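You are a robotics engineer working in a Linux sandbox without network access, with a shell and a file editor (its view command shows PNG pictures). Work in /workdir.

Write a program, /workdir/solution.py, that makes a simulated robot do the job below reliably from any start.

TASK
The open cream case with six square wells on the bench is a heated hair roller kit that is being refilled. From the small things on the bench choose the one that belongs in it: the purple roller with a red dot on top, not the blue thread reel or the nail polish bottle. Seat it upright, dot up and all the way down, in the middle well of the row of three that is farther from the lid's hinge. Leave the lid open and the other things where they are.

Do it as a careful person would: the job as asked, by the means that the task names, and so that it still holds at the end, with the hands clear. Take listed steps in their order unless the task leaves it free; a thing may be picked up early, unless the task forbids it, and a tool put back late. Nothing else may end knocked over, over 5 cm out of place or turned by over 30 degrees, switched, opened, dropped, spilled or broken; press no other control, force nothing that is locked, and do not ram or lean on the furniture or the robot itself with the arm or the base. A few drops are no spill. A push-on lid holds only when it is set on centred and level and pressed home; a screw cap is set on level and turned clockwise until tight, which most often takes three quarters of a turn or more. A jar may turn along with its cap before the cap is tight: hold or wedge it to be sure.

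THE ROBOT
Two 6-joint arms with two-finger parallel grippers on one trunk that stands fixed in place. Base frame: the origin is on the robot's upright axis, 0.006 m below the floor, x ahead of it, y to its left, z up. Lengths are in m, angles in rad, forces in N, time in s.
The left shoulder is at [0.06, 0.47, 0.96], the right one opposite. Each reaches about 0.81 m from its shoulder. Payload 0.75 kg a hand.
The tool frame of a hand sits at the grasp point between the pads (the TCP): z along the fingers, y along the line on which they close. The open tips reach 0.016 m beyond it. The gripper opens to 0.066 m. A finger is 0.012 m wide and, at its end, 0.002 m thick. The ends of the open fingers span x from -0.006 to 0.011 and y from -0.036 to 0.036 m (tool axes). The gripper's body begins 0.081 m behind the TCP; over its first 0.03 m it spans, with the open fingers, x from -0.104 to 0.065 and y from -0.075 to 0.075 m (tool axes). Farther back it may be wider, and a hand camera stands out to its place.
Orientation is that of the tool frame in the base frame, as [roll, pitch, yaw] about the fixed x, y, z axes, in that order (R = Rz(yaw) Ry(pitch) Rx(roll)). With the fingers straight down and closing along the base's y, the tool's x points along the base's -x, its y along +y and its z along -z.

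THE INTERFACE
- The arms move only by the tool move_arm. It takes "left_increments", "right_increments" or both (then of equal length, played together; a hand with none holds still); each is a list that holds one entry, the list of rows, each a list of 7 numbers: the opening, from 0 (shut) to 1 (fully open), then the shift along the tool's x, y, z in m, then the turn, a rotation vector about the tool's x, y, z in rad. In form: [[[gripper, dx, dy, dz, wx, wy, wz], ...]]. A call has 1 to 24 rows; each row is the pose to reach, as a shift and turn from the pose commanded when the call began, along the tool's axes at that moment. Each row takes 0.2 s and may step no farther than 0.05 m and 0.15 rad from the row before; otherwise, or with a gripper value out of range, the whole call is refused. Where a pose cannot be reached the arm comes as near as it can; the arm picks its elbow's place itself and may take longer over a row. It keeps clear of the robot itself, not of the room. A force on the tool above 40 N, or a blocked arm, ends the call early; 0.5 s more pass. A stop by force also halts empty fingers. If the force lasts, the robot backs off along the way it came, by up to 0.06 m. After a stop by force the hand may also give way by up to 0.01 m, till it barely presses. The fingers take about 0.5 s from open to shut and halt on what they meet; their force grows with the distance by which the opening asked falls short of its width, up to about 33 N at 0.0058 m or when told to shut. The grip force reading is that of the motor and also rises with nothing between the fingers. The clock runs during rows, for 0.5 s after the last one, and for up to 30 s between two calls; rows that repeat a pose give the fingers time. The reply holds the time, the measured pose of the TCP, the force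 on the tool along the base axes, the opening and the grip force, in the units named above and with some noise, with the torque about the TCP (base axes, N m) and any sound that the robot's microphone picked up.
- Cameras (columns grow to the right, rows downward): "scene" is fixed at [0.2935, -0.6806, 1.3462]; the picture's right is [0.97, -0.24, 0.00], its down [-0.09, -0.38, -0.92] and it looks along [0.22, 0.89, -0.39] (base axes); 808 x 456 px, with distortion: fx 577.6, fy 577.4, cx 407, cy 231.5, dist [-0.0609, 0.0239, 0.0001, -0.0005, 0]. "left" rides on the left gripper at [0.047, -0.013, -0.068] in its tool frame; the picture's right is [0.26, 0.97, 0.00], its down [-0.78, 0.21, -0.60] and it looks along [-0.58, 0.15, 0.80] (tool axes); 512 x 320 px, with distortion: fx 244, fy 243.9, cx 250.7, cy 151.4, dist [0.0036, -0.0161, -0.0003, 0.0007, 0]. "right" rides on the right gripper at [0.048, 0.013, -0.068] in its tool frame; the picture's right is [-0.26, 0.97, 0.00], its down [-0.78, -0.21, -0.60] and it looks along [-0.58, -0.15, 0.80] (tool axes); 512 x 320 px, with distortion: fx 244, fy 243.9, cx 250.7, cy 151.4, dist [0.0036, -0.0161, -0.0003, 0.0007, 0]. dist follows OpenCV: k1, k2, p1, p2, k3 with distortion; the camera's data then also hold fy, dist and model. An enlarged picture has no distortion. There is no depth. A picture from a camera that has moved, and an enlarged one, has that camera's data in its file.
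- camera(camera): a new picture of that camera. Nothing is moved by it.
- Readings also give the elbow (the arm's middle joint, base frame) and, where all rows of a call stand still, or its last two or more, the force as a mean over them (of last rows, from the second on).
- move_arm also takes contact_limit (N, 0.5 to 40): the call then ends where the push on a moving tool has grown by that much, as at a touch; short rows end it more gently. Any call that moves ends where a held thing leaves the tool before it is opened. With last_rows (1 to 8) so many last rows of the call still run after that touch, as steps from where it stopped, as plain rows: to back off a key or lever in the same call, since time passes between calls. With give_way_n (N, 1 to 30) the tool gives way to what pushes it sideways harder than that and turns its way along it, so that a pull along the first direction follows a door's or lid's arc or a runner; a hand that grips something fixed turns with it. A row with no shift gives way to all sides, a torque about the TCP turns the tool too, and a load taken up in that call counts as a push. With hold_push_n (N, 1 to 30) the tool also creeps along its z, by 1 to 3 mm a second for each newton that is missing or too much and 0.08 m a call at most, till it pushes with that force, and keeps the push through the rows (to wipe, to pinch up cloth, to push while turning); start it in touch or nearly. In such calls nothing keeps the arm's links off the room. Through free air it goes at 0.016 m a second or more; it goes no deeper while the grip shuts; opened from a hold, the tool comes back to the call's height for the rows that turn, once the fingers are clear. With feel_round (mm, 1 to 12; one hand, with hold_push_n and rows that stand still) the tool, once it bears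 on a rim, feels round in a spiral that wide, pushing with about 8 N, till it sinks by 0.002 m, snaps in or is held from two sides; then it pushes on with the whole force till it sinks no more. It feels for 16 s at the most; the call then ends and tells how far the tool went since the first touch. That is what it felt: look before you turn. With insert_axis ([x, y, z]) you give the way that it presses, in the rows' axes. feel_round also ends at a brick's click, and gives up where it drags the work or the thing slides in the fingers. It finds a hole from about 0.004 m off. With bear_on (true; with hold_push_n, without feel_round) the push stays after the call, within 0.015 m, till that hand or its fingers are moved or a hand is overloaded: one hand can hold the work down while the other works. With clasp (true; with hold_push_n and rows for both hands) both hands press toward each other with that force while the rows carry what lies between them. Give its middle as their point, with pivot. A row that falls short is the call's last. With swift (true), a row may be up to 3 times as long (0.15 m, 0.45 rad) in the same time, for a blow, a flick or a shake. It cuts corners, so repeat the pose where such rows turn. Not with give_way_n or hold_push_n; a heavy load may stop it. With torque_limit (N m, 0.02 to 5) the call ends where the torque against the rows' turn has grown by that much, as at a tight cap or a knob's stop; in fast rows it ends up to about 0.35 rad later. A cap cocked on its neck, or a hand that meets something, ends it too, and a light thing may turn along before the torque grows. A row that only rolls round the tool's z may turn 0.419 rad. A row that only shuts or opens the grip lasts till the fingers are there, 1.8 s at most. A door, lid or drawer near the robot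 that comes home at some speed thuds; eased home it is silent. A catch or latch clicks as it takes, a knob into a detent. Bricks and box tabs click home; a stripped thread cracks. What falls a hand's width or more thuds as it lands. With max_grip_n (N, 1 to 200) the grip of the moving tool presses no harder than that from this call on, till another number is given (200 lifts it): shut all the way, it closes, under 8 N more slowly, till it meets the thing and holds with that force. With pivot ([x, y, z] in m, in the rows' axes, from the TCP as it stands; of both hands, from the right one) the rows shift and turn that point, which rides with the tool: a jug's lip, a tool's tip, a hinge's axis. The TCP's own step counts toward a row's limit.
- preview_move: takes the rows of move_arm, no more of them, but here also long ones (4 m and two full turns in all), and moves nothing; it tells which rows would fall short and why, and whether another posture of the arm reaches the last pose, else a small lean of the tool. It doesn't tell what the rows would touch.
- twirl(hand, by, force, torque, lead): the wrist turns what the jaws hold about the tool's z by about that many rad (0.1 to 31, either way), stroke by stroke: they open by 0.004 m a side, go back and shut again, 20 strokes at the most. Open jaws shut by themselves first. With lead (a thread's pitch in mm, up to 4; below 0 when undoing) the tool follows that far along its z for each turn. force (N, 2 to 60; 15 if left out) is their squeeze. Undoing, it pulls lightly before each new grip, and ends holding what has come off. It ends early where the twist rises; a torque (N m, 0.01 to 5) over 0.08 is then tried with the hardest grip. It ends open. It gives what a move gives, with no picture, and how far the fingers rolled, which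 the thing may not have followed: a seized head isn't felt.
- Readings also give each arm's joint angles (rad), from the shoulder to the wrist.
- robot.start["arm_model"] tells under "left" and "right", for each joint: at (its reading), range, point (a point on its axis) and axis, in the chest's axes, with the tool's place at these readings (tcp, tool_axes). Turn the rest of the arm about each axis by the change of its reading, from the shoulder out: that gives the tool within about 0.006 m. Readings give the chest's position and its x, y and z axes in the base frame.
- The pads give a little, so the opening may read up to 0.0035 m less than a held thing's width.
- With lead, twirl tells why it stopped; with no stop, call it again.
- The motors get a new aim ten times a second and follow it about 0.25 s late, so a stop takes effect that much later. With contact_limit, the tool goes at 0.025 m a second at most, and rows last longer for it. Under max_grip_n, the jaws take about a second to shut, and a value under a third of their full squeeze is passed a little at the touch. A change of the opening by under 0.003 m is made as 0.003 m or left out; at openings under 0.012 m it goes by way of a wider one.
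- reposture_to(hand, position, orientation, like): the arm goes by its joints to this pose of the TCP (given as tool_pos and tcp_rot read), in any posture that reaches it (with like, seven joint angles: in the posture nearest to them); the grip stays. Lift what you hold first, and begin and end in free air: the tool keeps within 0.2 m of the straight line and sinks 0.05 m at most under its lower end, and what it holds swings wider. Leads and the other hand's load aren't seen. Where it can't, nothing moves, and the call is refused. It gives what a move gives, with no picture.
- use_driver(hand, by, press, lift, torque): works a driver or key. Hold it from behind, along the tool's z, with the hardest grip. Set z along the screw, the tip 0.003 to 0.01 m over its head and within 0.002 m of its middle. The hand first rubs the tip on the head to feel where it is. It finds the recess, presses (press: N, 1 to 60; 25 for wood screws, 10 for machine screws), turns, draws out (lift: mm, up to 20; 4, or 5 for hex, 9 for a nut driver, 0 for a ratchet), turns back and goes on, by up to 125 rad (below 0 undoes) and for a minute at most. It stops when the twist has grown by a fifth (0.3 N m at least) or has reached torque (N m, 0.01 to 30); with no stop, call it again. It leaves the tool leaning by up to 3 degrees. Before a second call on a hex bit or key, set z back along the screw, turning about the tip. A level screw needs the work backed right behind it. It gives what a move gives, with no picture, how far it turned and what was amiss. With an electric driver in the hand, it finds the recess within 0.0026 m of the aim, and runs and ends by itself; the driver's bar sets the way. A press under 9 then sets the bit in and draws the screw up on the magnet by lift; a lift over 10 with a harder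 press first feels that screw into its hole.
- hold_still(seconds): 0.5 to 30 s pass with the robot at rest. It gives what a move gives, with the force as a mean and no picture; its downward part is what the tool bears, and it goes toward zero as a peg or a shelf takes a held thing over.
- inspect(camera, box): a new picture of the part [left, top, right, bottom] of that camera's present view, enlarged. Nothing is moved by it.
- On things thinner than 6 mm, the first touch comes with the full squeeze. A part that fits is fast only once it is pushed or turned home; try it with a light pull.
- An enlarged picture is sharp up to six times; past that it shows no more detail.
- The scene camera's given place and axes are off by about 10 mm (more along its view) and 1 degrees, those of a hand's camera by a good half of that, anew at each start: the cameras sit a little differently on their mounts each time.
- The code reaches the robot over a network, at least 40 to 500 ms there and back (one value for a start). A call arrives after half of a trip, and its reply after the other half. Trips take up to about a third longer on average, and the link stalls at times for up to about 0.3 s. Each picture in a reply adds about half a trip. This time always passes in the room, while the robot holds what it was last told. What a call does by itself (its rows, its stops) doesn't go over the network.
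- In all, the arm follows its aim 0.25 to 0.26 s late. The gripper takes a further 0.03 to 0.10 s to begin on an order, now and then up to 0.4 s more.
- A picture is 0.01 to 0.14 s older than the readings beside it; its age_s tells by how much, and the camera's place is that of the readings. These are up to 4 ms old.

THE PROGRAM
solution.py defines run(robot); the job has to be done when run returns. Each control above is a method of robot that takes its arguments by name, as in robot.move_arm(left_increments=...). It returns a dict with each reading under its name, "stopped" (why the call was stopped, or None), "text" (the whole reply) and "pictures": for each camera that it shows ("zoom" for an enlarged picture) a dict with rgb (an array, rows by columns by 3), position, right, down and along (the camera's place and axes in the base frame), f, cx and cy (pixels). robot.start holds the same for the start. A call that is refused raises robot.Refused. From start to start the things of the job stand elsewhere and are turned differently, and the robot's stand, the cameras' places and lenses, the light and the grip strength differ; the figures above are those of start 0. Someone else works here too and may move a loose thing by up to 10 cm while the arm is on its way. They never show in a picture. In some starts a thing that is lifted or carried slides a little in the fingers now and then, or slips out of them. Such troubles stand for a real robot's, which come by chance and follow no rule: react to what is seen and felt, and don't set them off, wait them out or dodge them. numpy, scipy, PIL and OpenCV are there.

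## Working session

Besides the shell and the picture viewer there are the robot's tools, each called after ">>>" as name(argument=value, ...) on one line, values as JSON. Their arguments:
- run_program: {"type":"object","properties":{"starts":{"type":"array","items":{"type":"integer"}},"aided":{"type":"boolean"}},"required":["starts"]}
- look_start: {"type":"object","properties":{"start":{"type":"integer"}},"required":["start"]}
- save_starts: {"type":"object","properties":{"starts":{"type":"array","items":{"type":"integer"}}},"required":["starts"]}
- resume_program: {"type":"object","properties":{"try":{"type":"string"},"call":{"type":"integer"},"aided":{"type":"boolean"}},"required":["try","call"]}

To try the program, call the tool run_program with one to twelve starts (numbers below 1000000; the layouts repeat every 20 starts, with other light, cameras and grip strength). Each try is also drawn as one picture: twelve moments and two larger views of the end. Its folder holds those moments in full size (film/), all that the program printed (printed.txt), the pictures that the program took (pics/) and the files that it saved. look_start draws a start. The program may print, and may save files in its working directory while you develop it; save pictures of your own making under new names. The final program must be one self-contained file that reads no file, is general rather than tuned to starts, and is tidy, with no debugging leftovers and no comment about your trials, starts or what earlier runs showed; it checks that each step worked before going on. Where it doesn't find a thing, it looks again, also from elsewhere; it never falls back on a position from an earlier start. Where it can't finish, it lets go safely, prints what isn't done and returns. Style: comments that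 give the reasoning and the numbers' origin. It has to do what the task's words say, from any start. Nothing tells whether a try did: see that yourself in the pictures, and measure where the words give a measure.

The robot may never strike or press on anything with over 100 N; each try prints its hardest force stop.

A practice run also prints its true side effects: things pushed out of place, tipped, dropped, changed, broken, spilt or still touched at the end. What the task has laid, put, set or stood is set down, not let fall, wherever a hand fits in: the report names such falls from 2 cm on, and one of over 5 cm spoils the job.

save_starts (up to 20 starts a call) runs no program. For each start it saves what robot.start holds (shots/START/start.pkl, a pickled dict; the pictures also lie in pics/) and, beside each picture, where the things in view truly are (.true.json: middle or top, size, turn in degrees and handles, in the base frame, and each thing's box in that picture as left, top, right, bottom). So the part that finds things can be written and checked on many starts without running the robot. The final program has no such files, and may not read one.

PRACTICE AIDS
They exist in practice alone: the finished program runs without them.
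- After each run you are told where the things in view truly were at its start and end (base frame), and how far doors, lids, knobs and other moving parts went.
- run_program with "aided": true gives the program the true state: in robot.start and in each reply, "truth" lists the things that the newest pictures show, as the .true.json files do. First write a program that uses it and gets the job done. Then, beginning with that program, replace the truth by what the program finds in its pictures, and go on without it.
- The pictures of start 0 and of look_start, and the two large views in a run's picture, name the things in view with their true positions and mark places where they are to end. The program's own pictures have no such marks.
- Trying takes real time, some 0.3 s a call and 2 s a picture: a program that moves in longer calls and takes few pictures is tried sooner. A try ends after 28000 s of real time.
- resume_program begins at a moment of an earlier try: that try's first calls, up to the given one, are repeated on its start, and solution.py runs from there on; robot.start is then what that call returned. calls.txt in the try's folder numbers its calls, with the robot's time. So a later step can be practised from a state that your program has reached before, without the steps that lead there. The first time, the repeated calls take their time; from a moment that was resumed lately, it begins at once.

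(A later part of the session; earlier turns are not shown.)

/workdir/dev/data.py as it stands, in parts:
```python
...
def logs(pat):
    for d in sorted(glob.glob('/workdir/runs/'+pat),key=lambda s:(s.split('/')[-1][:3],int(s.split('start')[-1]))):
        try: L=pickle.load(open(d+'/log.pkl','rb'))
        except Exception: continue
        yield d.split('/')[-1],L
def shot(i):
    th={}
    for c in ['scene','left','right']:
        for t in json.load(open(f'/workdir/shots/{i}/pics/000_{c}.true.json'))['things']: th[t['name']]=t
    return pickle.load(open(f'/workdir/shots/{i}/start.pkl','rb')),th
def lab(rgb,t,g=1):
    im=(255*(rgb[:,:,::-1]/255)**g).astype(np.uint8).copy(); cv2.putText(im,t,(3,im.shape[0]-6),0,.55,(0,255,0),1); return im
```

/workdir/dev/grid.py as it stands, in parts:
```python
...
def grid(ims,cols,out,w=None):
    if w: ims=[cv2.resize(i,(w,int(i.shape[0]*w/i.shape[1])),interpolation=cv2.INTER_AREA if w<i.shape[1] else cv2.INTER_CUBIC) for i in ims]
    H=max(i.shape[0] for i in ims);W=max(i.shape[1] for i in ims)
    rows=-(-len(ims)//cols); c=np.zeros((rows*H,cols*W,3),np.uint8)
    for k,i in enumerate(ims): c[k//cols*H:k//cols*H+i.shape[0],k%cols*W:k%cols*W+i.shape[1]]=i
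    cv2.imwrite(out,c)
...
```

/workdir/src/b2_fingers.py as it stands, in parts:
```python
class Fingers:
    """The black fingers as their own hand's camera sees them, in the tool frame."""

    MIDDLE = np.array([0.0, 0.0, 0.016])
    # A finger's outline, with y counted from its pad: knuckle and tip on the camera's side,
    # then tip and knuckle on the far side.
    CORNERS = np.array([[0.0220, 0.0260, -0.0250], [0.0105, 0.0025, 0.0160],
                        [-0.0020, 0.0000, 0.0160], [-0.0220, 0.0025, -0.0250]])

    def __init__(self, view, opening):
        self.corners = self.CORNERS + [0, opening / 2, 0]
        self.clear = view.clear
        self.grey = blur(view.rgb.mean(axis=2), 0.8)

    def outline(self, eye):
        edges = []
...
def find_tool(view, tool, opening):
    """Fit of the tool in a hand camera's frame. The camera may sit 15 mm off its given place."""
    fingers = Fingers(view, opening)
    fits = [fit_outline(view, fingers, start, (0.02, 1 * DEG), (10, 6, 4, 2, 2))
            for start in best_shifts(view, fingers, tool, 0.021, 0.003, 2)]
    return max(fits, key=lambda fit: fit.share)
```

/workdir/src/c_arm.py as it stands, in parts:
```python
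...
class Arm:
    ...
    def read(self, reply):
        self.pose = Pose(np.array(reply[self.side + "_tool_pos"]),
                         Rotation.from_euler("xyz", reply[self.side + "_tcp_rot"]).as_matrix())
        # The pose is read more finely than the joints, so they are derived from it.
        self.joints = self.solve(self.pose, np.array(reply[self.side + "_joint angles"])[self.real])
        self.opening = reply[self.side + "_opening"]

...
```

```bash
cd /workdir && cat src/c_arm.py src/d_plan.py
```

```text
# ---------------------------------------------------------------- arms

class Arm:
    """One arm: its kinematics, its last readings, and moves that allow for joint friction."""

    # A joint rests this far behind its command, on the side that it came from (from the
    # readings after reversals). At the shoulder that makes 25 mm of dead travel at the tool.
    LAG = np.array([0.0025, 0.017, 0.007, 0.001, 0.004, 0.002])

    def __init__(self, robot, side):
        self.robot, self.side = robot, side
        model = robot.start["arm_model"][side]
        chest = Pose(np.array(robot.start["chest position"]), np.array(robot.start["chest axes"]).T)
        self.real = [j for j, axis in enumerate(model["axis"]) if np.any(axis)]
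        self.zero = np.array(model["at"])[self.real]
        self.limits = np.array(model["range"])[self.real]
        self.points = chest(np.array(model["point"])[self.real])
        self.axes = unit(np.array(model["axis"])[self.real] @ chest.rot.T)
        self.tool = chest @ Pose(np.array(model["tcp"]), turn(rotvec_of(np.array(model["tool_axes"]).T)))
        self.shoulder = self.points[1]
        self.hand_length = np.linalg.norm(self.tool.pos - self.points[4])
        self.lag = np.zeros(6)
        self.asked_opening = FULL_OPENING
        self.read(robot.start)
        self.home = self.pose

    def read(self, reply):
        self.pose = Pose(np.array(reply[self.side + "_tool_pos"]),
                         Rotation.from_euler("xyz", reply[self.side + "_tcp_rot"]).as_matrix())
        # The pose is read more finely than the joints, so they are derived from it.
        self.joints = self.solve(self.pose, np.array(reply[self.side + "_joint angles"])[self.real])
        self.opening = reply[self.side + "_opening"]

    def forward(self, joints):
        """The tool's pose and Jacobian at these joint angles."""
        link, axes, points = Pose(np.zeros(3), np.eye(3)), [], []
        for rot, point, axis in zip(turn(self.axes * (joints - self.zero)[:, None]), self.points, self.axes):
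            axes.append(link.rot @ axis)
            points.append(link(point))
            link = link @ Pose(point - rot @ point, rot)
        tool = link @ self.tool
        return tool, np.hstack([np.cross(axes, tool.pos - points), axes]).T

    def solve(self, goal, joints):
        """Joint angles near the given ones that bring the tool to the goal, or close to it."""
        for _ in range(30):
            tool, jacobian = self.forward(joints)
            error = np.r_[goal.pos - tool.pos, rotvec_of(goal.rot @ tool.rot.T)]
            if np.abs(error).max() < 2e-5:
                break
            step = np.linalg.solve(jacobian.T @ jacobian + 1e-5 * np.eye(6), jacobian.T @ error)
            joints = joints + step * min(1.0, 0.3 / np.abs(step).max())
        return joints

    def stretch(self, pose):
        """Distance from the shoulder to the wrist with the tool at this pose."""
        return np.linalg.norm(pose.pos - self.hand_length * pose.z - self.shoulder)

    def heading_to(self, point):
        return bearing(point - self.shoulder)

    def send(self, steps):
        """Play poses given in the frame of the present command; returns why it stopped, if it did."""
        rows = [[self.asked_opening / FULL_OPENING, *map(float, step.pos), *map(float, rotvec_of(step.rot))]
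                for step in steps]
        reply = self.robot.move_arm(**{self.side + "_increments": [rows]})
        self.read(reply)
        return reply["stopped"]

    def grip(self, opening):
        self.asked_opening = opening
        self.send([Pose(np.zeros(3), np.eye(3))])

    def move(self, *goals, step=0.025):
        """Go straight from goal to goal, `step` a row, leading each joint by its lag."""
        path = [self.pose]
        for goal in goals:
            distance, angle = path[-1].gap(goal)
            count = int(max(distance / step, angle / (4 * step))) + 1
            path += [path[-1].toward(goal, (k + 1) / count) for k in range(count)]
        path.insert(-1, path[-2].toward(path[-1], 0.7))     # ease in, so that the arm does not swing on

        joints, lag, run = self.joints, self.lag, np.zeros(6)
        aims = [joints + lag]
        for pose in path[1:]:
            change = self.solve(pose, joints) - joints
            joints = joints + change
            run = np.where(run * change < 0, 0.0, run) + change     # travel since the last reversal
            lag = np.where(np.abs(run) > 0.001, np.sign(run) * self.LAG, lag)
            # Taking up the lag may make a row longer than the 0.05 m and 0.15 rad allowed.
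            distance, angle = self.forward(aims[-1])[0].gap(self.forward(joints + lag)[0])
            count = int(max(distance / 0.042, angle / 0.135)) + 1
            aims += list(np.linspace(aims[-1], joints + lag, count + 1)[1:])

        commands = [self.forward(aim)[0] for aim in aims]
        for first in range(0, len(commands) - 1, 24):
            origin = commands[first].inverse()
            stopped = self.send([origin @ command for command in commands[first + 1:first + 25]])
            if stopped:
                self.lag = np.zeros(6)
                raise Trouble(f"the {self.side} arm was stopped: {stopped}")
        # After a long run a joint surely trails by its whole lag; otherwise the reading tells.
        self.lag = np.where(np.abs(run) > 3 * self.LAG, lag,
                            np.clip(aims[-1] - self.joints, -self.LAG, self.LAG))


# ---------------------------------------------------------------- planning

PAD = np.array([0.002, 0.0, 0.006])     # middle of the pads in the tool frame
APPROACH = 0.06     # a grasp starts this far back along the fingers: the tips are then above the roller
# The arm is 0.606 m long to the wrist. The straighter it is, the larger a force its
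# friction feigns; near the second figure that alone comes close to the 40 N stop.
EASY_STRETCH, MAX_STRETCH = 0.555, 0.585


def hand_points(side, opening):
    """Points on the edges of the hand's parts, in the tool frame."""
    def block(front, back):
        """A block from one rectangle (x0, x1, y0, y1, z) to another."""
        points = []
        for x0, x1, y0, y1, z in np.linspace(front, back, int(abs(front[4] - back[4]) / 0.012) + 2):
            points += [(x, y, z) for x in np.linspace(x0, x1, int((x1 - x0) / 0.02) + 2)
                       for y in np.linspace(y0, y1, int((y1 - y0) / 0.02) + 2)]
        return np.array(points)

    y = opening / 2
    knuckle = (-0.026, 0.026, y + 0.003, y + 0.026, -0.038)
    finger = np.vstack([block((-0.003, 0.011, y, y + 0.003, 0.016), knuckle),
                        block(knuckle, (-0.020, 0.020, y + 0.003, y + 0.026, -0.068))])
    rail = block((-0.020, 0.020, -0.075, 0.075, -0.068), (-0.028, 0.028, -0.075, 0.075, -0.090))
    camera = block((0.042, 0.064, 0.003, 0.026, -0.066), (0.042, 0.064, 0.003, 0.026, -0.089))
    bracket = block((-0.110, -0.070, -0.022, 0.022, -0.081), (-0.118, -0.070, -0.022, 0.022, -0.115))
    wrist = block((-0.025, 0.025, -0.025, 0.025, -0.150), (-0.030, 0.030, -0.030, 0.030, -0.160))
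    mirror = np.array([1, -1, 1])
    return np.vstack([finger, finger * mirror, rail, camera * mirror if side == "left" else camera,
                      bracket, wrist])


def box_distance(points, low, high):
    """Distance of points from a box, negative inside."""
    beyond = np.maximum(np.subtract(low, points), np.subtract(points, high))
    return np.linalg.norm(np.maximum(beyond, 0), axis=-1) + np.minimum(beyond.max(axis=-1), 0)


@dataclass
class Layout:
    """What stands on the bench: the case, and the feet of the other small things by name."""
    case: Pose
    others: dict

    # Radius and height of the upright cylinders that make up each small thing.
    SHAPES = {"reel": [(0.015, 0.040)], "bottle": [(0.018, 0.034), (0.008, 0.066)]}

    @property
    def bench(self):
        return self.case.pos[2] - CASE_HEIGHT

    def clearance(self, points):
        """How near any of the points comes to the bench or to a thing on it."""
        local = self.case.inverse()(points)
        x, y = CASE_HALF
        gaps = [points[:, 2] - self.bench,
                box_distance(local, (-x - 0.01, -y, -CASE_HEIGHT), (x, y, 0)),  # with the switch
                box_distance(local, (x - 0.01, -y, -0.02), (x + 0.1, y, 0.15))]  # the open lid
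        for name, foot in self.others.items():
            around = np.c_[np.linalg.norm(points[:, :2] - foot[:2], axis=1), points[:, 2] - self.bench]
            gaps += [box_distance(around, (-1, -1), shape) for shape in self.SHAPES[name]]
        return min(gap.min() for gap in gaps)


@dataclass
class Grasp:
    """How a hand holds the standing roller, and what that costs."""
    heading: float
    tilt: float
    height: float   # of the pads above the roller's foot
    opening: float  # of the fingers on their way in and out
    cost: float = 0.0

    def at(self, foot):
        rot = hand_rot(self.heading, self.tilt)
        return Pose(foot + self.height * UP - rot @ PAD, rot)


def backed_off(pose, distance):
    """The pose drawn back and up, steeply enough that a flat hand rises too."""
    return pose.shifted(distance * unit(0.3 * UP - pose.z))


def stretch_cost(arm, pose):
    stretch = arm.stretch(pose)
    return np.inf if stretch > MAX_STRETCH else (max(stretch - EASY_STRETCH, 0) / 0.012) ** 2


def clearance_cost(layout, pose, points):
    """Grows as the hand, on its way in, comes within 25 mm of anything; under 4 mm is out."""
    gap = layout.clearance(np.vstack([backed_off(pose, back)(points) for back in (0, 0.02, 0.04, APPROACH)]))
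    return np.inf if gap < 0.004 else (max(0.025 - gap, 0) / 0.008) ** 2


def best_grasp(arm, layout, foot, tilts, heights=(0.038, 0.046), swings=np.arange(-60, 61, 10) * DEG,
               extra_cost=lambda grasp: 0.0):
    """The cheapest grasp of the roller standing at `foot`, or None.

    Best is a hand in the arm's own plane, tilted by about 30 degrees (its camera then
    sees the work well), wide open, and holding just above the roller's middle.
    """
    options = []
    for swing in swings:
        for tilt in tilts:
            for height in heights:
                for opening in (FULL_OPENING, 0.056):
                    grasp = Grasp(arm.heading_to(foot) + swing, tilt, height, opening)
                    grasp.cost = ((swing * np.sin(tilt + 10 * DEG) / (20 * DEG)) ** 2
                                  + ((tilt - 30 * DEG) / (20 * DEG)) ** 2
                                  + 0.7 * (height > 0.04) + 0.7 * (opening < FULL_OPENING)
                                  + stretch_cost(arm, grasp.at(foot + 0.02 * UP)) + extra_cost(grasp))
                    options.append(grasp)
    shapes = {opening: hand_points(arm.side, opening) for opening in {grasp.opening for grasp in options}}
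    best, least = None, np.inf
    for grasp in sorted(options, key=lambda option: option.cost):
        if grasp.cost >= least:
            break
        grasp.cost += clearance_cost(layout, grasp.at(foot), shapes[grasp.opening])
        if grasp.cost < least:
            best, least = grasp, grasp.cost
    return best


def seating_grasp(arm, layout, foot, **choices):
    """The best grasp whose tilt also reaches the well and keeps the hand off the open lid."""
    well = layout.case(WELL)

    def cost_at_well(grasp):
        above = Grasp(arm.heading_to(well), grasp.tilt, grasp.height, grasp.opening).at(well + 0.03 * UP)
        return stretch_cost(arm, above)

    return best_grasp(arm, layout, foot, np.arange(25, 51, 5) * DEG, extra_cost=cost_at_well, **choices)


def relay_spot(helper, seater, layout, foot, grasp):
    """Where the helper should stand the roller for the seater, and its grasp there.

    The bench top is convex, so any place between things that stand on it is on it too.
    """
    corners = layout.case([(sx * CASE_HALF[0], sy * CASE_HALF[1], 0) for sx in (-1, 1) for sy in (-1, 1)])
    known = np.vstack([corners, foot, *layout.others.values()])[:, :2]
    hull = cv2.convexHull(known.astype(np.float32))
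    swings = np.array([-20, 0, 20]) * DEG
    best, least = None, np.inf
    for x in np.arange(known[:, 0].min(), known[:, 0].max(), 0.015):
        for y in np.arange(known[:, 1].min(), known[:, 1].max(), 0.015):
            spot = np.array([x, y, layout.bench])
            room = layout.clearance(np.array([spot + 0.05 * UP]))
            if cv2.pointPolygonTest(hull, (x, y), True) < -0.01 or room < ROLLER_RADIUS + 0.02:
                continue
            take = seating_grasp(seater, layout, spot, swings=swings, heights=(0.038,))
            if take is None or take.cost >= least:
                continue
            put = best_grasp(helper, layout, spot, [grasp.tilt], [grasp.height], swings)
            if put is not None and take.cost + put.cost < least:
                best, least = (spot, put), take.cost + put.cost
    return best, least


def viewing_pose(arm, sight, layout, target, distance, swing=0.0):
    """A pose `distance` short of the target from which the hand's camera looks down on it.

    `sight` is the camera's line of sight in the tool frame; it runs through the TCP.
    """
    points = hand_points(arm.side, FULL_OPENING)
    for back in np.arange(distance, 0.45, 0.03):
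        for tilt in np.arange(5, 31, 5) * DEG:
            rot = hand_rot(arm.heading_to(target) + swing, tilt)
            pose = Pose(target - back * rot @ sight, rot)
            if (arm.stretch(pose) < EASY_STRETCH and pose.pos[2] > layout.bench + 0.12
                    and layout.clearance(pose(points)) > 0.04):
                return pose
    raise Trouble(f"the {arm.side} hand cannot get a view of {target.round(2)}")


def roller_points():
    """Points round the roller, in its own frame."""
    angles = np.arange(12) * np.pi / 6
    return np.array([(ROLLER_RADIUS * np.cos(a), ROLLER_RADIUS * np.sin(a), z)
                     for a in angles for z in np.linspace(0, ROLLER_HEIGHT, 4)] + [(0, 0, 0)])


def carry_route(layout, points, start, end):
    """Waypoints from above `start` to above `end` for the hand and its load (`points`).

    Going round things is preferred to going over them: a roller that slips out close
    to the bench stays on its foot.
    """
    best, most = None, -np.inf
    sideways = unit(np.cross(UP, end.pos - start.pos))
    for lift in (0.018, 0.035, 0.06, 0.085):
        first, last = start.shifted(lift * UP), end.shifted(lift * UP)
        needed = min(0.014, layout.clearance(first(points)), layout.clearance(last(points))) - 0.001
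        for detour in (0, 0.03, -0.03, 0.06, -0.06, 0.09, -0.09):
            for share in (0.5, 0.75, 0.25):
                route = [first, first.toward(last, share).shifted(detour * sideways), last]
                gap = layout.clearance(np.vstack([a.toward(b, t)(points) for a, b in zip(route, route[1:])
                                                  for t in np.linspace(0, 1, int(a.gap(b)[0] / 0.01) + 2)]))
                if gap > needed:
                    return route
                if gap > most:
                    best, most = route, gap
    return best
```

```bash
cd /workdir && cat dev/aided_main.py dev/load.py dev/data.py dev/grid.py dev/fing.py
```

```text
import pickle
LOG=[]
def run(robot):
    try: job(robot)
    finally: pickle.dump(LOG,open('log.pkl','wb'))
def job(robot):
    T={t['name']:t for t in robot.start['truth']}
    L,R=Arm(robot,'left'),Arm(robot,'right'); arms={'left':L,'right':R}; errs=[]
    def snap(cam,tag,box=None):
        r=robot.inspect(camera=cam,box=box) if box else robot.camera(camera=cam)
        T.update({t['name']:t for t in r['truth']}); a=arms.get(cam)
        LOG.append(dict(tag=tag,cam=cam,pic=list(r['pictures'].values())[0],truth=dict(T),tool=a and (a.pose.pos,a.pose.rot),opening=a and a.opening))
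    def zoom(p,size,tag):
        c=robot.start['pictures']['scene']; Q=np.array([c['right'],c['down'],c['along']])@(p-c['position'])
        u,v=Q[:2]/Q[2]*c['f']+[c['cx'],c['cy']]; h=size/Q[2]*c['f']
        snap('scene',tag,[int(max(0,u-h)),int(max(0,v-h*.6)),int(min(808,u+h)),int(min(456,v+h*.6))])
    def foot(): return np.array(T['hair roller']['centre'])-[0,0,.032]
    def go(a,*p,**k):
        a.move(*p,**k); errs.append((a.pose.pos-p[-1].pos)*1000)
    c=T['heated roller set']
    lay=Layout(Pose(np.array(c['centre'])+[0,0,.029],turn(UP*(c['yaw']+90)*DEG)),{'reel':np.array(T['thread reel']['centre']),'bottle':np.array(T['nail polish bottle']['centre'])})
    sight={s:a.pose.rot.T@robot.start['pictures'][s]['along'] for s,a in arms.items()}
    zoom(lay.case.pos,.16,'scene_case'); zoom(foot()+.03*UP,.1,'scene_roller')
    survey=viewing_pose(L,sight['left'],lay,lay.case.pos,.19)
    go(L,survey); snap('left','survey')
    def wait(a):
        h=a.heading_to(np.array([.5,0,0])); go(a,Pose(a.shoulder+[.3*np.cos(h),.3*np.sin(h),.11],hand_rot(h,10*DEG)))
    def plan(a):
        if a is L: return seating_grasp(L,lay,foot())
        return best_grasp(R,lay,foot(),np.arange(10,71,5)*DEG,extra_cost=lambda g:(max(40*DEG-g.tilt,0)/(10*DEG))**2)
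    def choose():
        d=plan(L); return L if d is not None and d.cost<3.5 else R
    def pick(a):
        go(a,viewing_pose(a,sight[a.side],lay,foot()+.03*UP,.16)); snap(a.side,'look')
        for _ in range(3):
            f=foot(); g=plan(a)
            if g is None or choose() is not a: go(a,a.pose.shifted(.06*UP)); wait(a); return None
            a.asked_opening=g.opening
            go(a,backed_off(g.at(f),.1),backed_off(g.at(f),APPROACH)); snap(a.side,'pre')
            if np.linalg.norm(f-foot())<.01:
                go(a,g.at(f),step=.012); snap(a.side,'at')
                if np.linalg.norm(f-foot())<.01: break
                go(a,backed_off(g.at(f),.1))
            print('moved',f,foot())
        a.grip(0); snap(a.side,'shut'); print(a.side,'tilt',round(g.tilt/DEG),'open',a.opening,'shift',((foot()-f)*1000).round(),T['hair roller']['tilt'])
        return g
    for _ in range(4):
        a=choose()
        if a is R: wait(L)
        g=pick(a)
        if g is None: continue
        if a is L: break
        (spot,put),_=relay_spot(R,L,lay,foot(),g)
        pts=np.vstack([hand_points('right',.042),R.pose.inverse()(roller_points()+foot())])
        route=carry_route(lay,pts,R.pose,put.at(spot)); print('lift',(route[0].pos-R.pose.pos)[2].round(3))
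        go(R,*route); snap('right','carried')
        go(R,R.pose.shifted(UP*(lay.bench-foot()[2]-.002)),step=.008); snap('right','put')
        R.grip(put.opening); go(R,backed_off(R.pose,.11)); wait(R)
    well=lay.case(WELL); g.heading=L.heading_to(well)
    go(L,L.pose.shifted(.075*UP),g.at(well+.031*UP)); snap('left','hover')
    for h in (.022,.006,-.002):
        print('off',((foot()-well)*1000).round(),T['hair roller']['tilt'],end=' ')
        go(L,L.pose.shifted(well+h*UP-foot()),step=.008); snap('left','hover')
    print('off',((foot()-well)*1000).round(),T['hair roller']['tilt'])
    L.grip(FULL_OPENING); snap('left','released'); go(L,backed_off(L.pose,.07),survey); snap('left','final'); zoom(lay.case.pos,.16,'scene_final')
    print('END',((foot()-well)*1000).round(),T['hair roller']['tilt'],'max err',np.abs(errs).max(0).round(1),'rms',np.std(errs,0).round(1))
import glob,sys,time
exec(''.join(open(f).read() for f in sorted(glob.glob('/workdir/src/*.py'))))
from data import *
np.set_printoptions(linewidth=200,suppress=True,precision=1)
def draw(im,view,shape,pose,col=(0,255,0)):
    o=shape.outline(pose.inverse().pos)
    for u in view.project(pose(o[:,:3])):
        if np.abs(u).max()<3000: cv2.circle(im,tuple((u*16).round().astype(int)),10,col,-1,cv2.LINE_AA,4)
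    return im
def start_tool(s,h): return Pose(np.array(s[h+'_tool_pos']),Rotation.from_euler('xyz',s[h+'_tcp_rot']).as_matrix())
import pickle,glob,numpy as np,cv2,json
from grid import grid
def logs(pat):
    for d in sorted(glob.glob('/workdir/runs/'+pat),key=lambda s:(s.split('/')[-1][:3],int(s.split('start')[-1]))):
        try: L=pickle.load(open(d+'/log.pkl','rb'))
        except Exception: continue
        yield d.split('/')[-1],L
def shot(i):
    th={}
    for c in ['scene','left','right']:
        for t in json.load(open(f'/workdir/shots/{i}/pics/000_{c}.true.json'))['things']: th[t['name']]=t
    return pickle.load(open(f'/workdir/shots/{i}/start.pkl','rb')),th
def lab(rgb,t,g=1):
    im=(255*(rgb[:,:,::-1]/255)**g).astype(np.uint8).copy(); cv2.putText(im,t,(3,im.shape[0]-6),0,.55,(0,255,0),1); return im
import sys,cv2,numpy as np
def grid(ims,cols,out,w=None):
    if w: ims=[cv2.resize(i,(w,int(i.shape[0]*w/i.shape[1])),interpolation=cv2.INTER_AREA if w<i.shape[1] else cv2.INTER_CUBIC) for i in ims]
    H=max(i.shape[0] for i in ims);W=max(i.shape[1] for i in ims)
    rows=-(-len(ims)//cols); c=np.zeros((rows*H,cols*W,3),np.uint8)
    for k,i in enumerate(ims): c[k//cols*H:k//cols*H+i.shape[0],k%cols*W:k%cols*W+i.shape[1]]=i
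    cv2.imwrite(out,c)
if __name__=='__main__':
    ims=[]
    for f in sys.argv[4:]:
        i=cv2.imread(f); cv2.putText(i,f.split('/')[-1][:-4],(3,14),0,.5,(0,255,0),1); ims.append(i)
    grid(ims,int(sys.argv[2]),sys.argv[1],int(sys.argv[3]))
from load import *
from scipy.optimize import least_squares
V=[]
for i in range(20):
    s,_=shot(i)
    for h in('left','right'):
        v=View(s['pictures'][h]); V.append((f'{i}{h}',v,v.pose.inverse()@start_tool(s,h)))
for it in range(5):
    F=[find_tool(v,t,.066) for _,v,t in V]
    print(np.array([f.share*100 for f in F]).astype(int))
    obs=[]
    for (n,v,t),f in zip(V,F):
        if f.share<np.percentile([g.share for g in F],25): continue
        sh=Fingers(v,.066); o=sh.outline(f.pose.inverse().pos); px,ac=v.edge_pixels(f.pose(o[:,:3]),o[:,3:]@f.pose.rot.T)
        r=[14,8,4,3,3][it]; st=np.arange(-r,r,.1); ln=px[:,None]+st[:,None]*ac[:,None]; S=sh.strength(ln-ac[:,None],ln+ac[:,None],o)*(sample(v.clear,ln)>.99)
        k=S.argmax(1); obs.append((t,f.pose,np.array([v.ray(p) for p in ln[np.arange(len(k)),k]]),S.max(1)>2))
    seg=np.tile(np.repeat([0,1,2],[24,10,24]),2); sg=np.repeat([1,-1],58); C0=Fingers.CORNERS.copy()
    def cor(x):
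        C=C0.copy(); C[:,:2]+=x[:8].reshape(4,2); C[1,2]+=x[8];C[2,2]+=x[9]; return C
    def res(x):
        C=cor(x)+[0,.033,0]; m=np.c_[np.ones(116),sg,np.ones(116)]; A=C[seg]*m;B=C[seg+1]*m; out=[[(C[2,1]-.033)/.0001,(max(C[1,2],C[2,2])-.016)/.0005,(C[1,0]-.0108)/.0005]]
        for k,(t,p,rays,ok) in enumerate(obs):
            d=x[10+6*k:16+6*k]; P=Pose(p.pos+d[:3],turn(d[3:])@p.rot)
            out+=[np.sum(unit(np.cross(P(A),P(B)))*rays,1)*260*ok,(P.inverse().pos-t.inverse().pos)/.005,rotvec_of(P.rot@t.rot.T)/.01]
        return np.concatenate(out)
    r=least_squares(res,np.zeros(10+6*len(obs)),loss='soft_l1',x_scale=.001,max_nfev=12); Fingers.CORNERS=cor(r.x); print((Fingers.CORNERS*1000).ravel(),np.median(np.abs(r.fun)))
print(Fingers.CORNERS.round(4).tolist())
D=np.array([np.r_[(f.pose.inverse().pos-t.inverse().pos)*1000,rotvec_of(f.pose.rot@t.rot.T)/DEG] for (n,v,t),f in zip(V,F)]); print(D[::2].mean(0),D[1::2].mean(0),D.std(0),np.abs(D).max(0))
ims=[]
for k in np.argsort([f.share for f in F])[[0,1,2,3,20,39]]:
    n,v,t=V[k]; sh=Fingers(v,.066); im=draw(lab(v.rgb,n,.7),v,sh,F[k].pose); m=v.covered_by(*map(F[k].pose,sh.solids()),margin=3); im[m,2]=np.maximum(im[m,2],90); ims.append(im)
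grid(ims,3,'a.png')
```

```bash
cd /workdir && python - <<'E'
p='src/b2_fingers.py'; s=open(p).read()
s=s.replace("""    CORNERS = np.array([[0.0220, 0.0260, -0.0250], [0.0105, 0.0025, 0.0160],
                        [-0.0020, 0.0000, 0.0160], [-0.0220, 0.0025, -0.0250]])""","""    CORNERS = np.array([[0.0193, 0.0169, -0.0250], [0.0106, 0.0004, 0.0160],
                        [0.0007, 0.0000, 0.0151], [-0.0128, 0.0034, -0.0250]])""")
s=s.replace("may sit 15 mm off","may sit 25 mm off").replace("0.021, 0.003, 2","0.027, 0.003, 2")
open(p,'w').write(s)
E
cd dev && cat > show.py <<'E'
from data import *
import sys
pat,tags,cols,w=sys.argv[1],sys.argv[2].split(','),int(sys.argv[3]),int(sys.argv[4])
ims=[]
for n,L in logs(pat):
    for t in tags:
        t,_,k=t.partition(':'); E=[e for e in L if e['tag']==t]
        if k: E=E[int(k):][:1]
        ims+=[lab(e['pic']['rgb'],n[4:]+' '+t,.8) for e in E]
grid(ims,cols,'a.png',w)
E
python show.py '005_start[0-3]' survey,hover:0,hover:2,final 4 480; python -c "
from data import *
s,t=shot(0); print(t)"
```

```text
{'hair roller': {'name': 'hair roller', 'centre': [0.549, -0.137, 0.888], 'size': [0.042, 0.042, 0.064], 'yaw': -27.0, 'tilt': 0, 'foot_top_z': [0.856, 0.92], 'box': [302, 169, 340, 218]}, 'roller set front middle well': {'name': 'roller set front middle well', 'top': [0.598, 0.078, 0.9], 'size': [0.052, 0.053], 'yaw': -94.0}, 'lid': {'name': 'lid', 'centre': [0.455, -0.133, 0.906], 'size': [0.015, 0.015, 0.032], 'yaw': 176.0, 'tilt': 0, 'foot_top_z': [0.89, 0.922], 'box': [310, 139, 327, 162]}, 'nail polish bottle': {'name': 'nail polish bottle', 'centre': [0.455, -0.133, 0.873], 'size': [0.028, 0.028, 0.034], 'yaw': 176.0, 'tilt': 0, 'foot_top_z': [0.856, 0.89], 'box': [300, 122, 325, 150]}, 'thread reel': {'name':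 'thread reel', 'centre': [0.462, -0.023, 0.876], 'size': [0.03, 0.029, 0.04], 'yaw': 176.0, 'tilt': 0, 'foot_top_z': [0.856, 0.896]}, 'roller set switch': {'name': 'roller set switch', 'centre': [0.553, 0.021, 0.881], 'handles': [[0.548, 0.022, 0.888]], 'moves': 'turns', 'axis': [0.06, 1.0, 0.0], 'pivot': [0.555, 0.021, 0.882], 'now': -0.0, 'shut_open': [0.0, 16.0]}, 'shoe duster': {'name': 'shoe duster', 'centre': [0.573, -0.277, 0.859], 'corners': [[0.441, -0.335, 0.859], [0.698, -0.343, 0.861], [0.707, -0.212, 0.86], [0.45, -0.203, 0.859]], 'top_z': 0.861, 'own_corners': [[0.707, -0.212, 0.86], [0.45, -0.203, 0.859], [0.441, -0.335, 0.859], [0.698, -0.343, 0.861]], 'lies_open': 1.0, 'box': [171, 140, 286, 255]}, 'heated roller set': {'name': 'heated roller set', 'centre': [0.629, 0.076, 0.885], 'size': [0.2, 0.14, 0.058], 'yaw': -94.0, 'tilt': 0, 'foot_top_z': [0.856, 0.914], 'box': [383, 150, 530, 247]}, 'polishing brush': {'name': 'polishing brush', 'centre': [0.663, 0.29, 0.981], 'moves': 'turns', 'axis': [-0.06, -1.0, 0.0], 'pivot': [0.664, 0.315, 0.981], 'now': 0.0, 'shut_open': [0.0, 360.0]}}
```

View /workdir/dev/a.png

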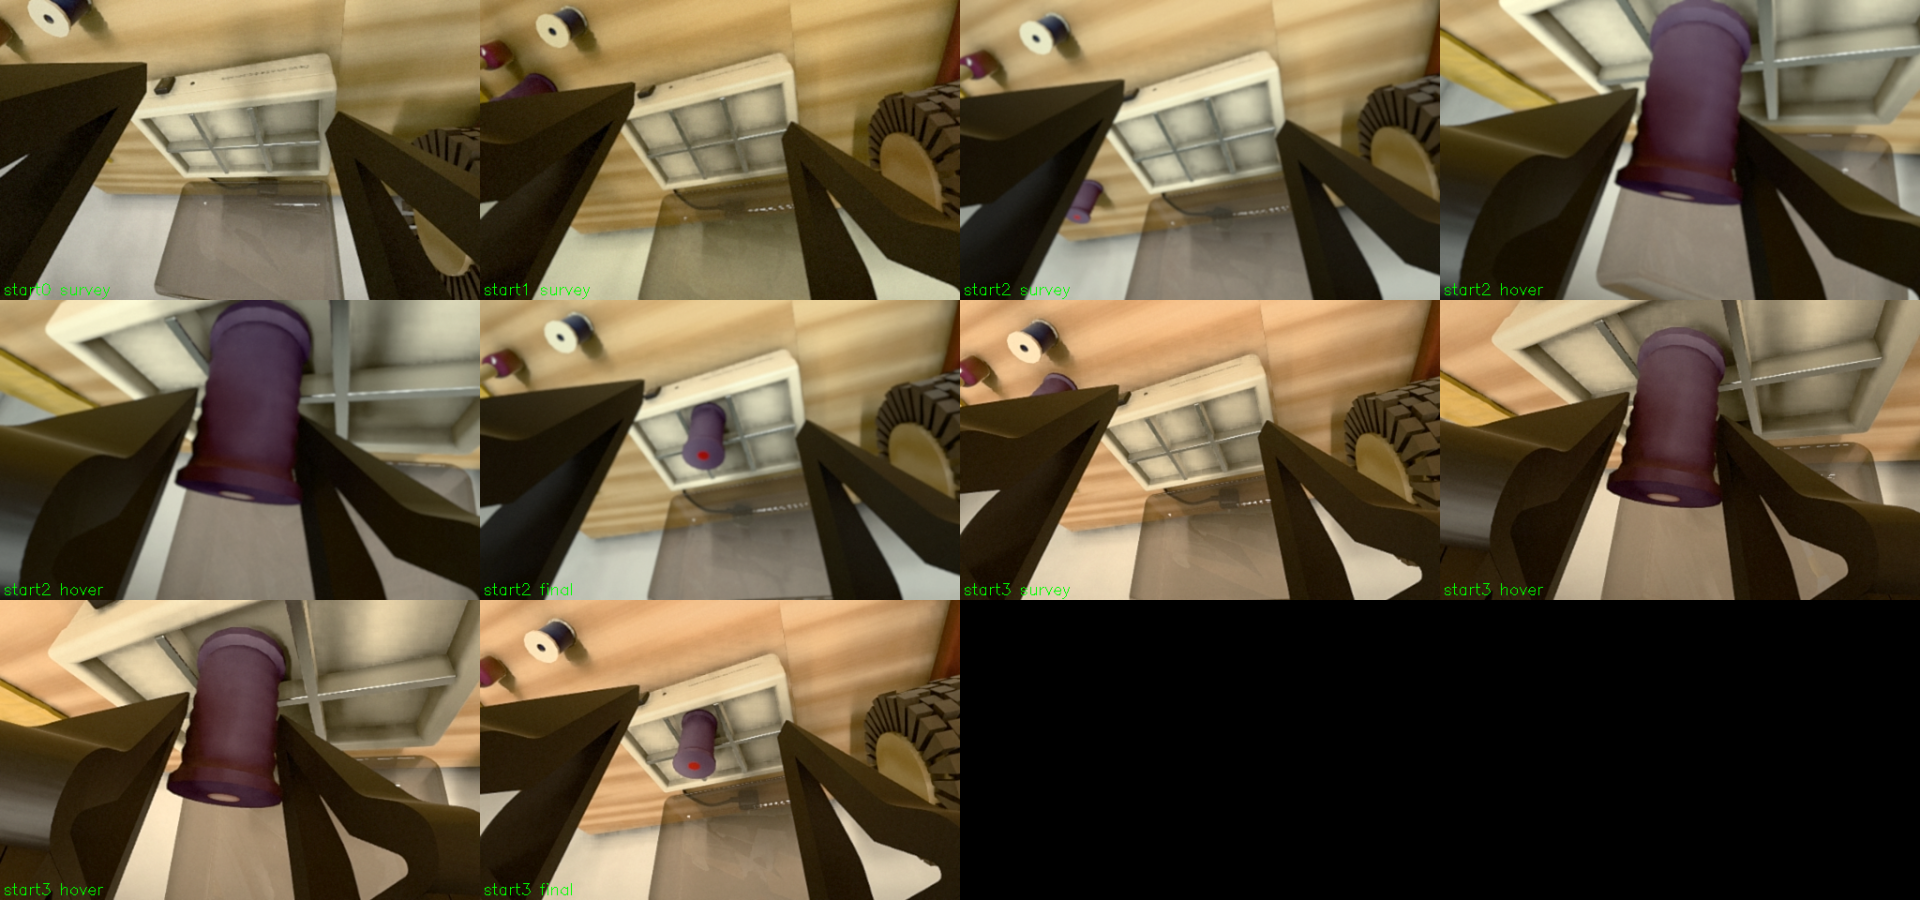

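```bash
cd /workdir/dev && python -c "
from data import *
grid([lab(shot(i)[0]['pictures']['left']['rgb'],str(i),.9) for i in range(20)],5,'a.png',384)
ims=[]
for n,L in logs('005*'):
    e=[e for e in L if e['tag']=='survey'][0]; ims.append(lab(e['pic']['rgb'][40:230,130:390],n[4:],1))
grid(ims[:6],3,'b.png',620)
"
```

```text
(no output)
```

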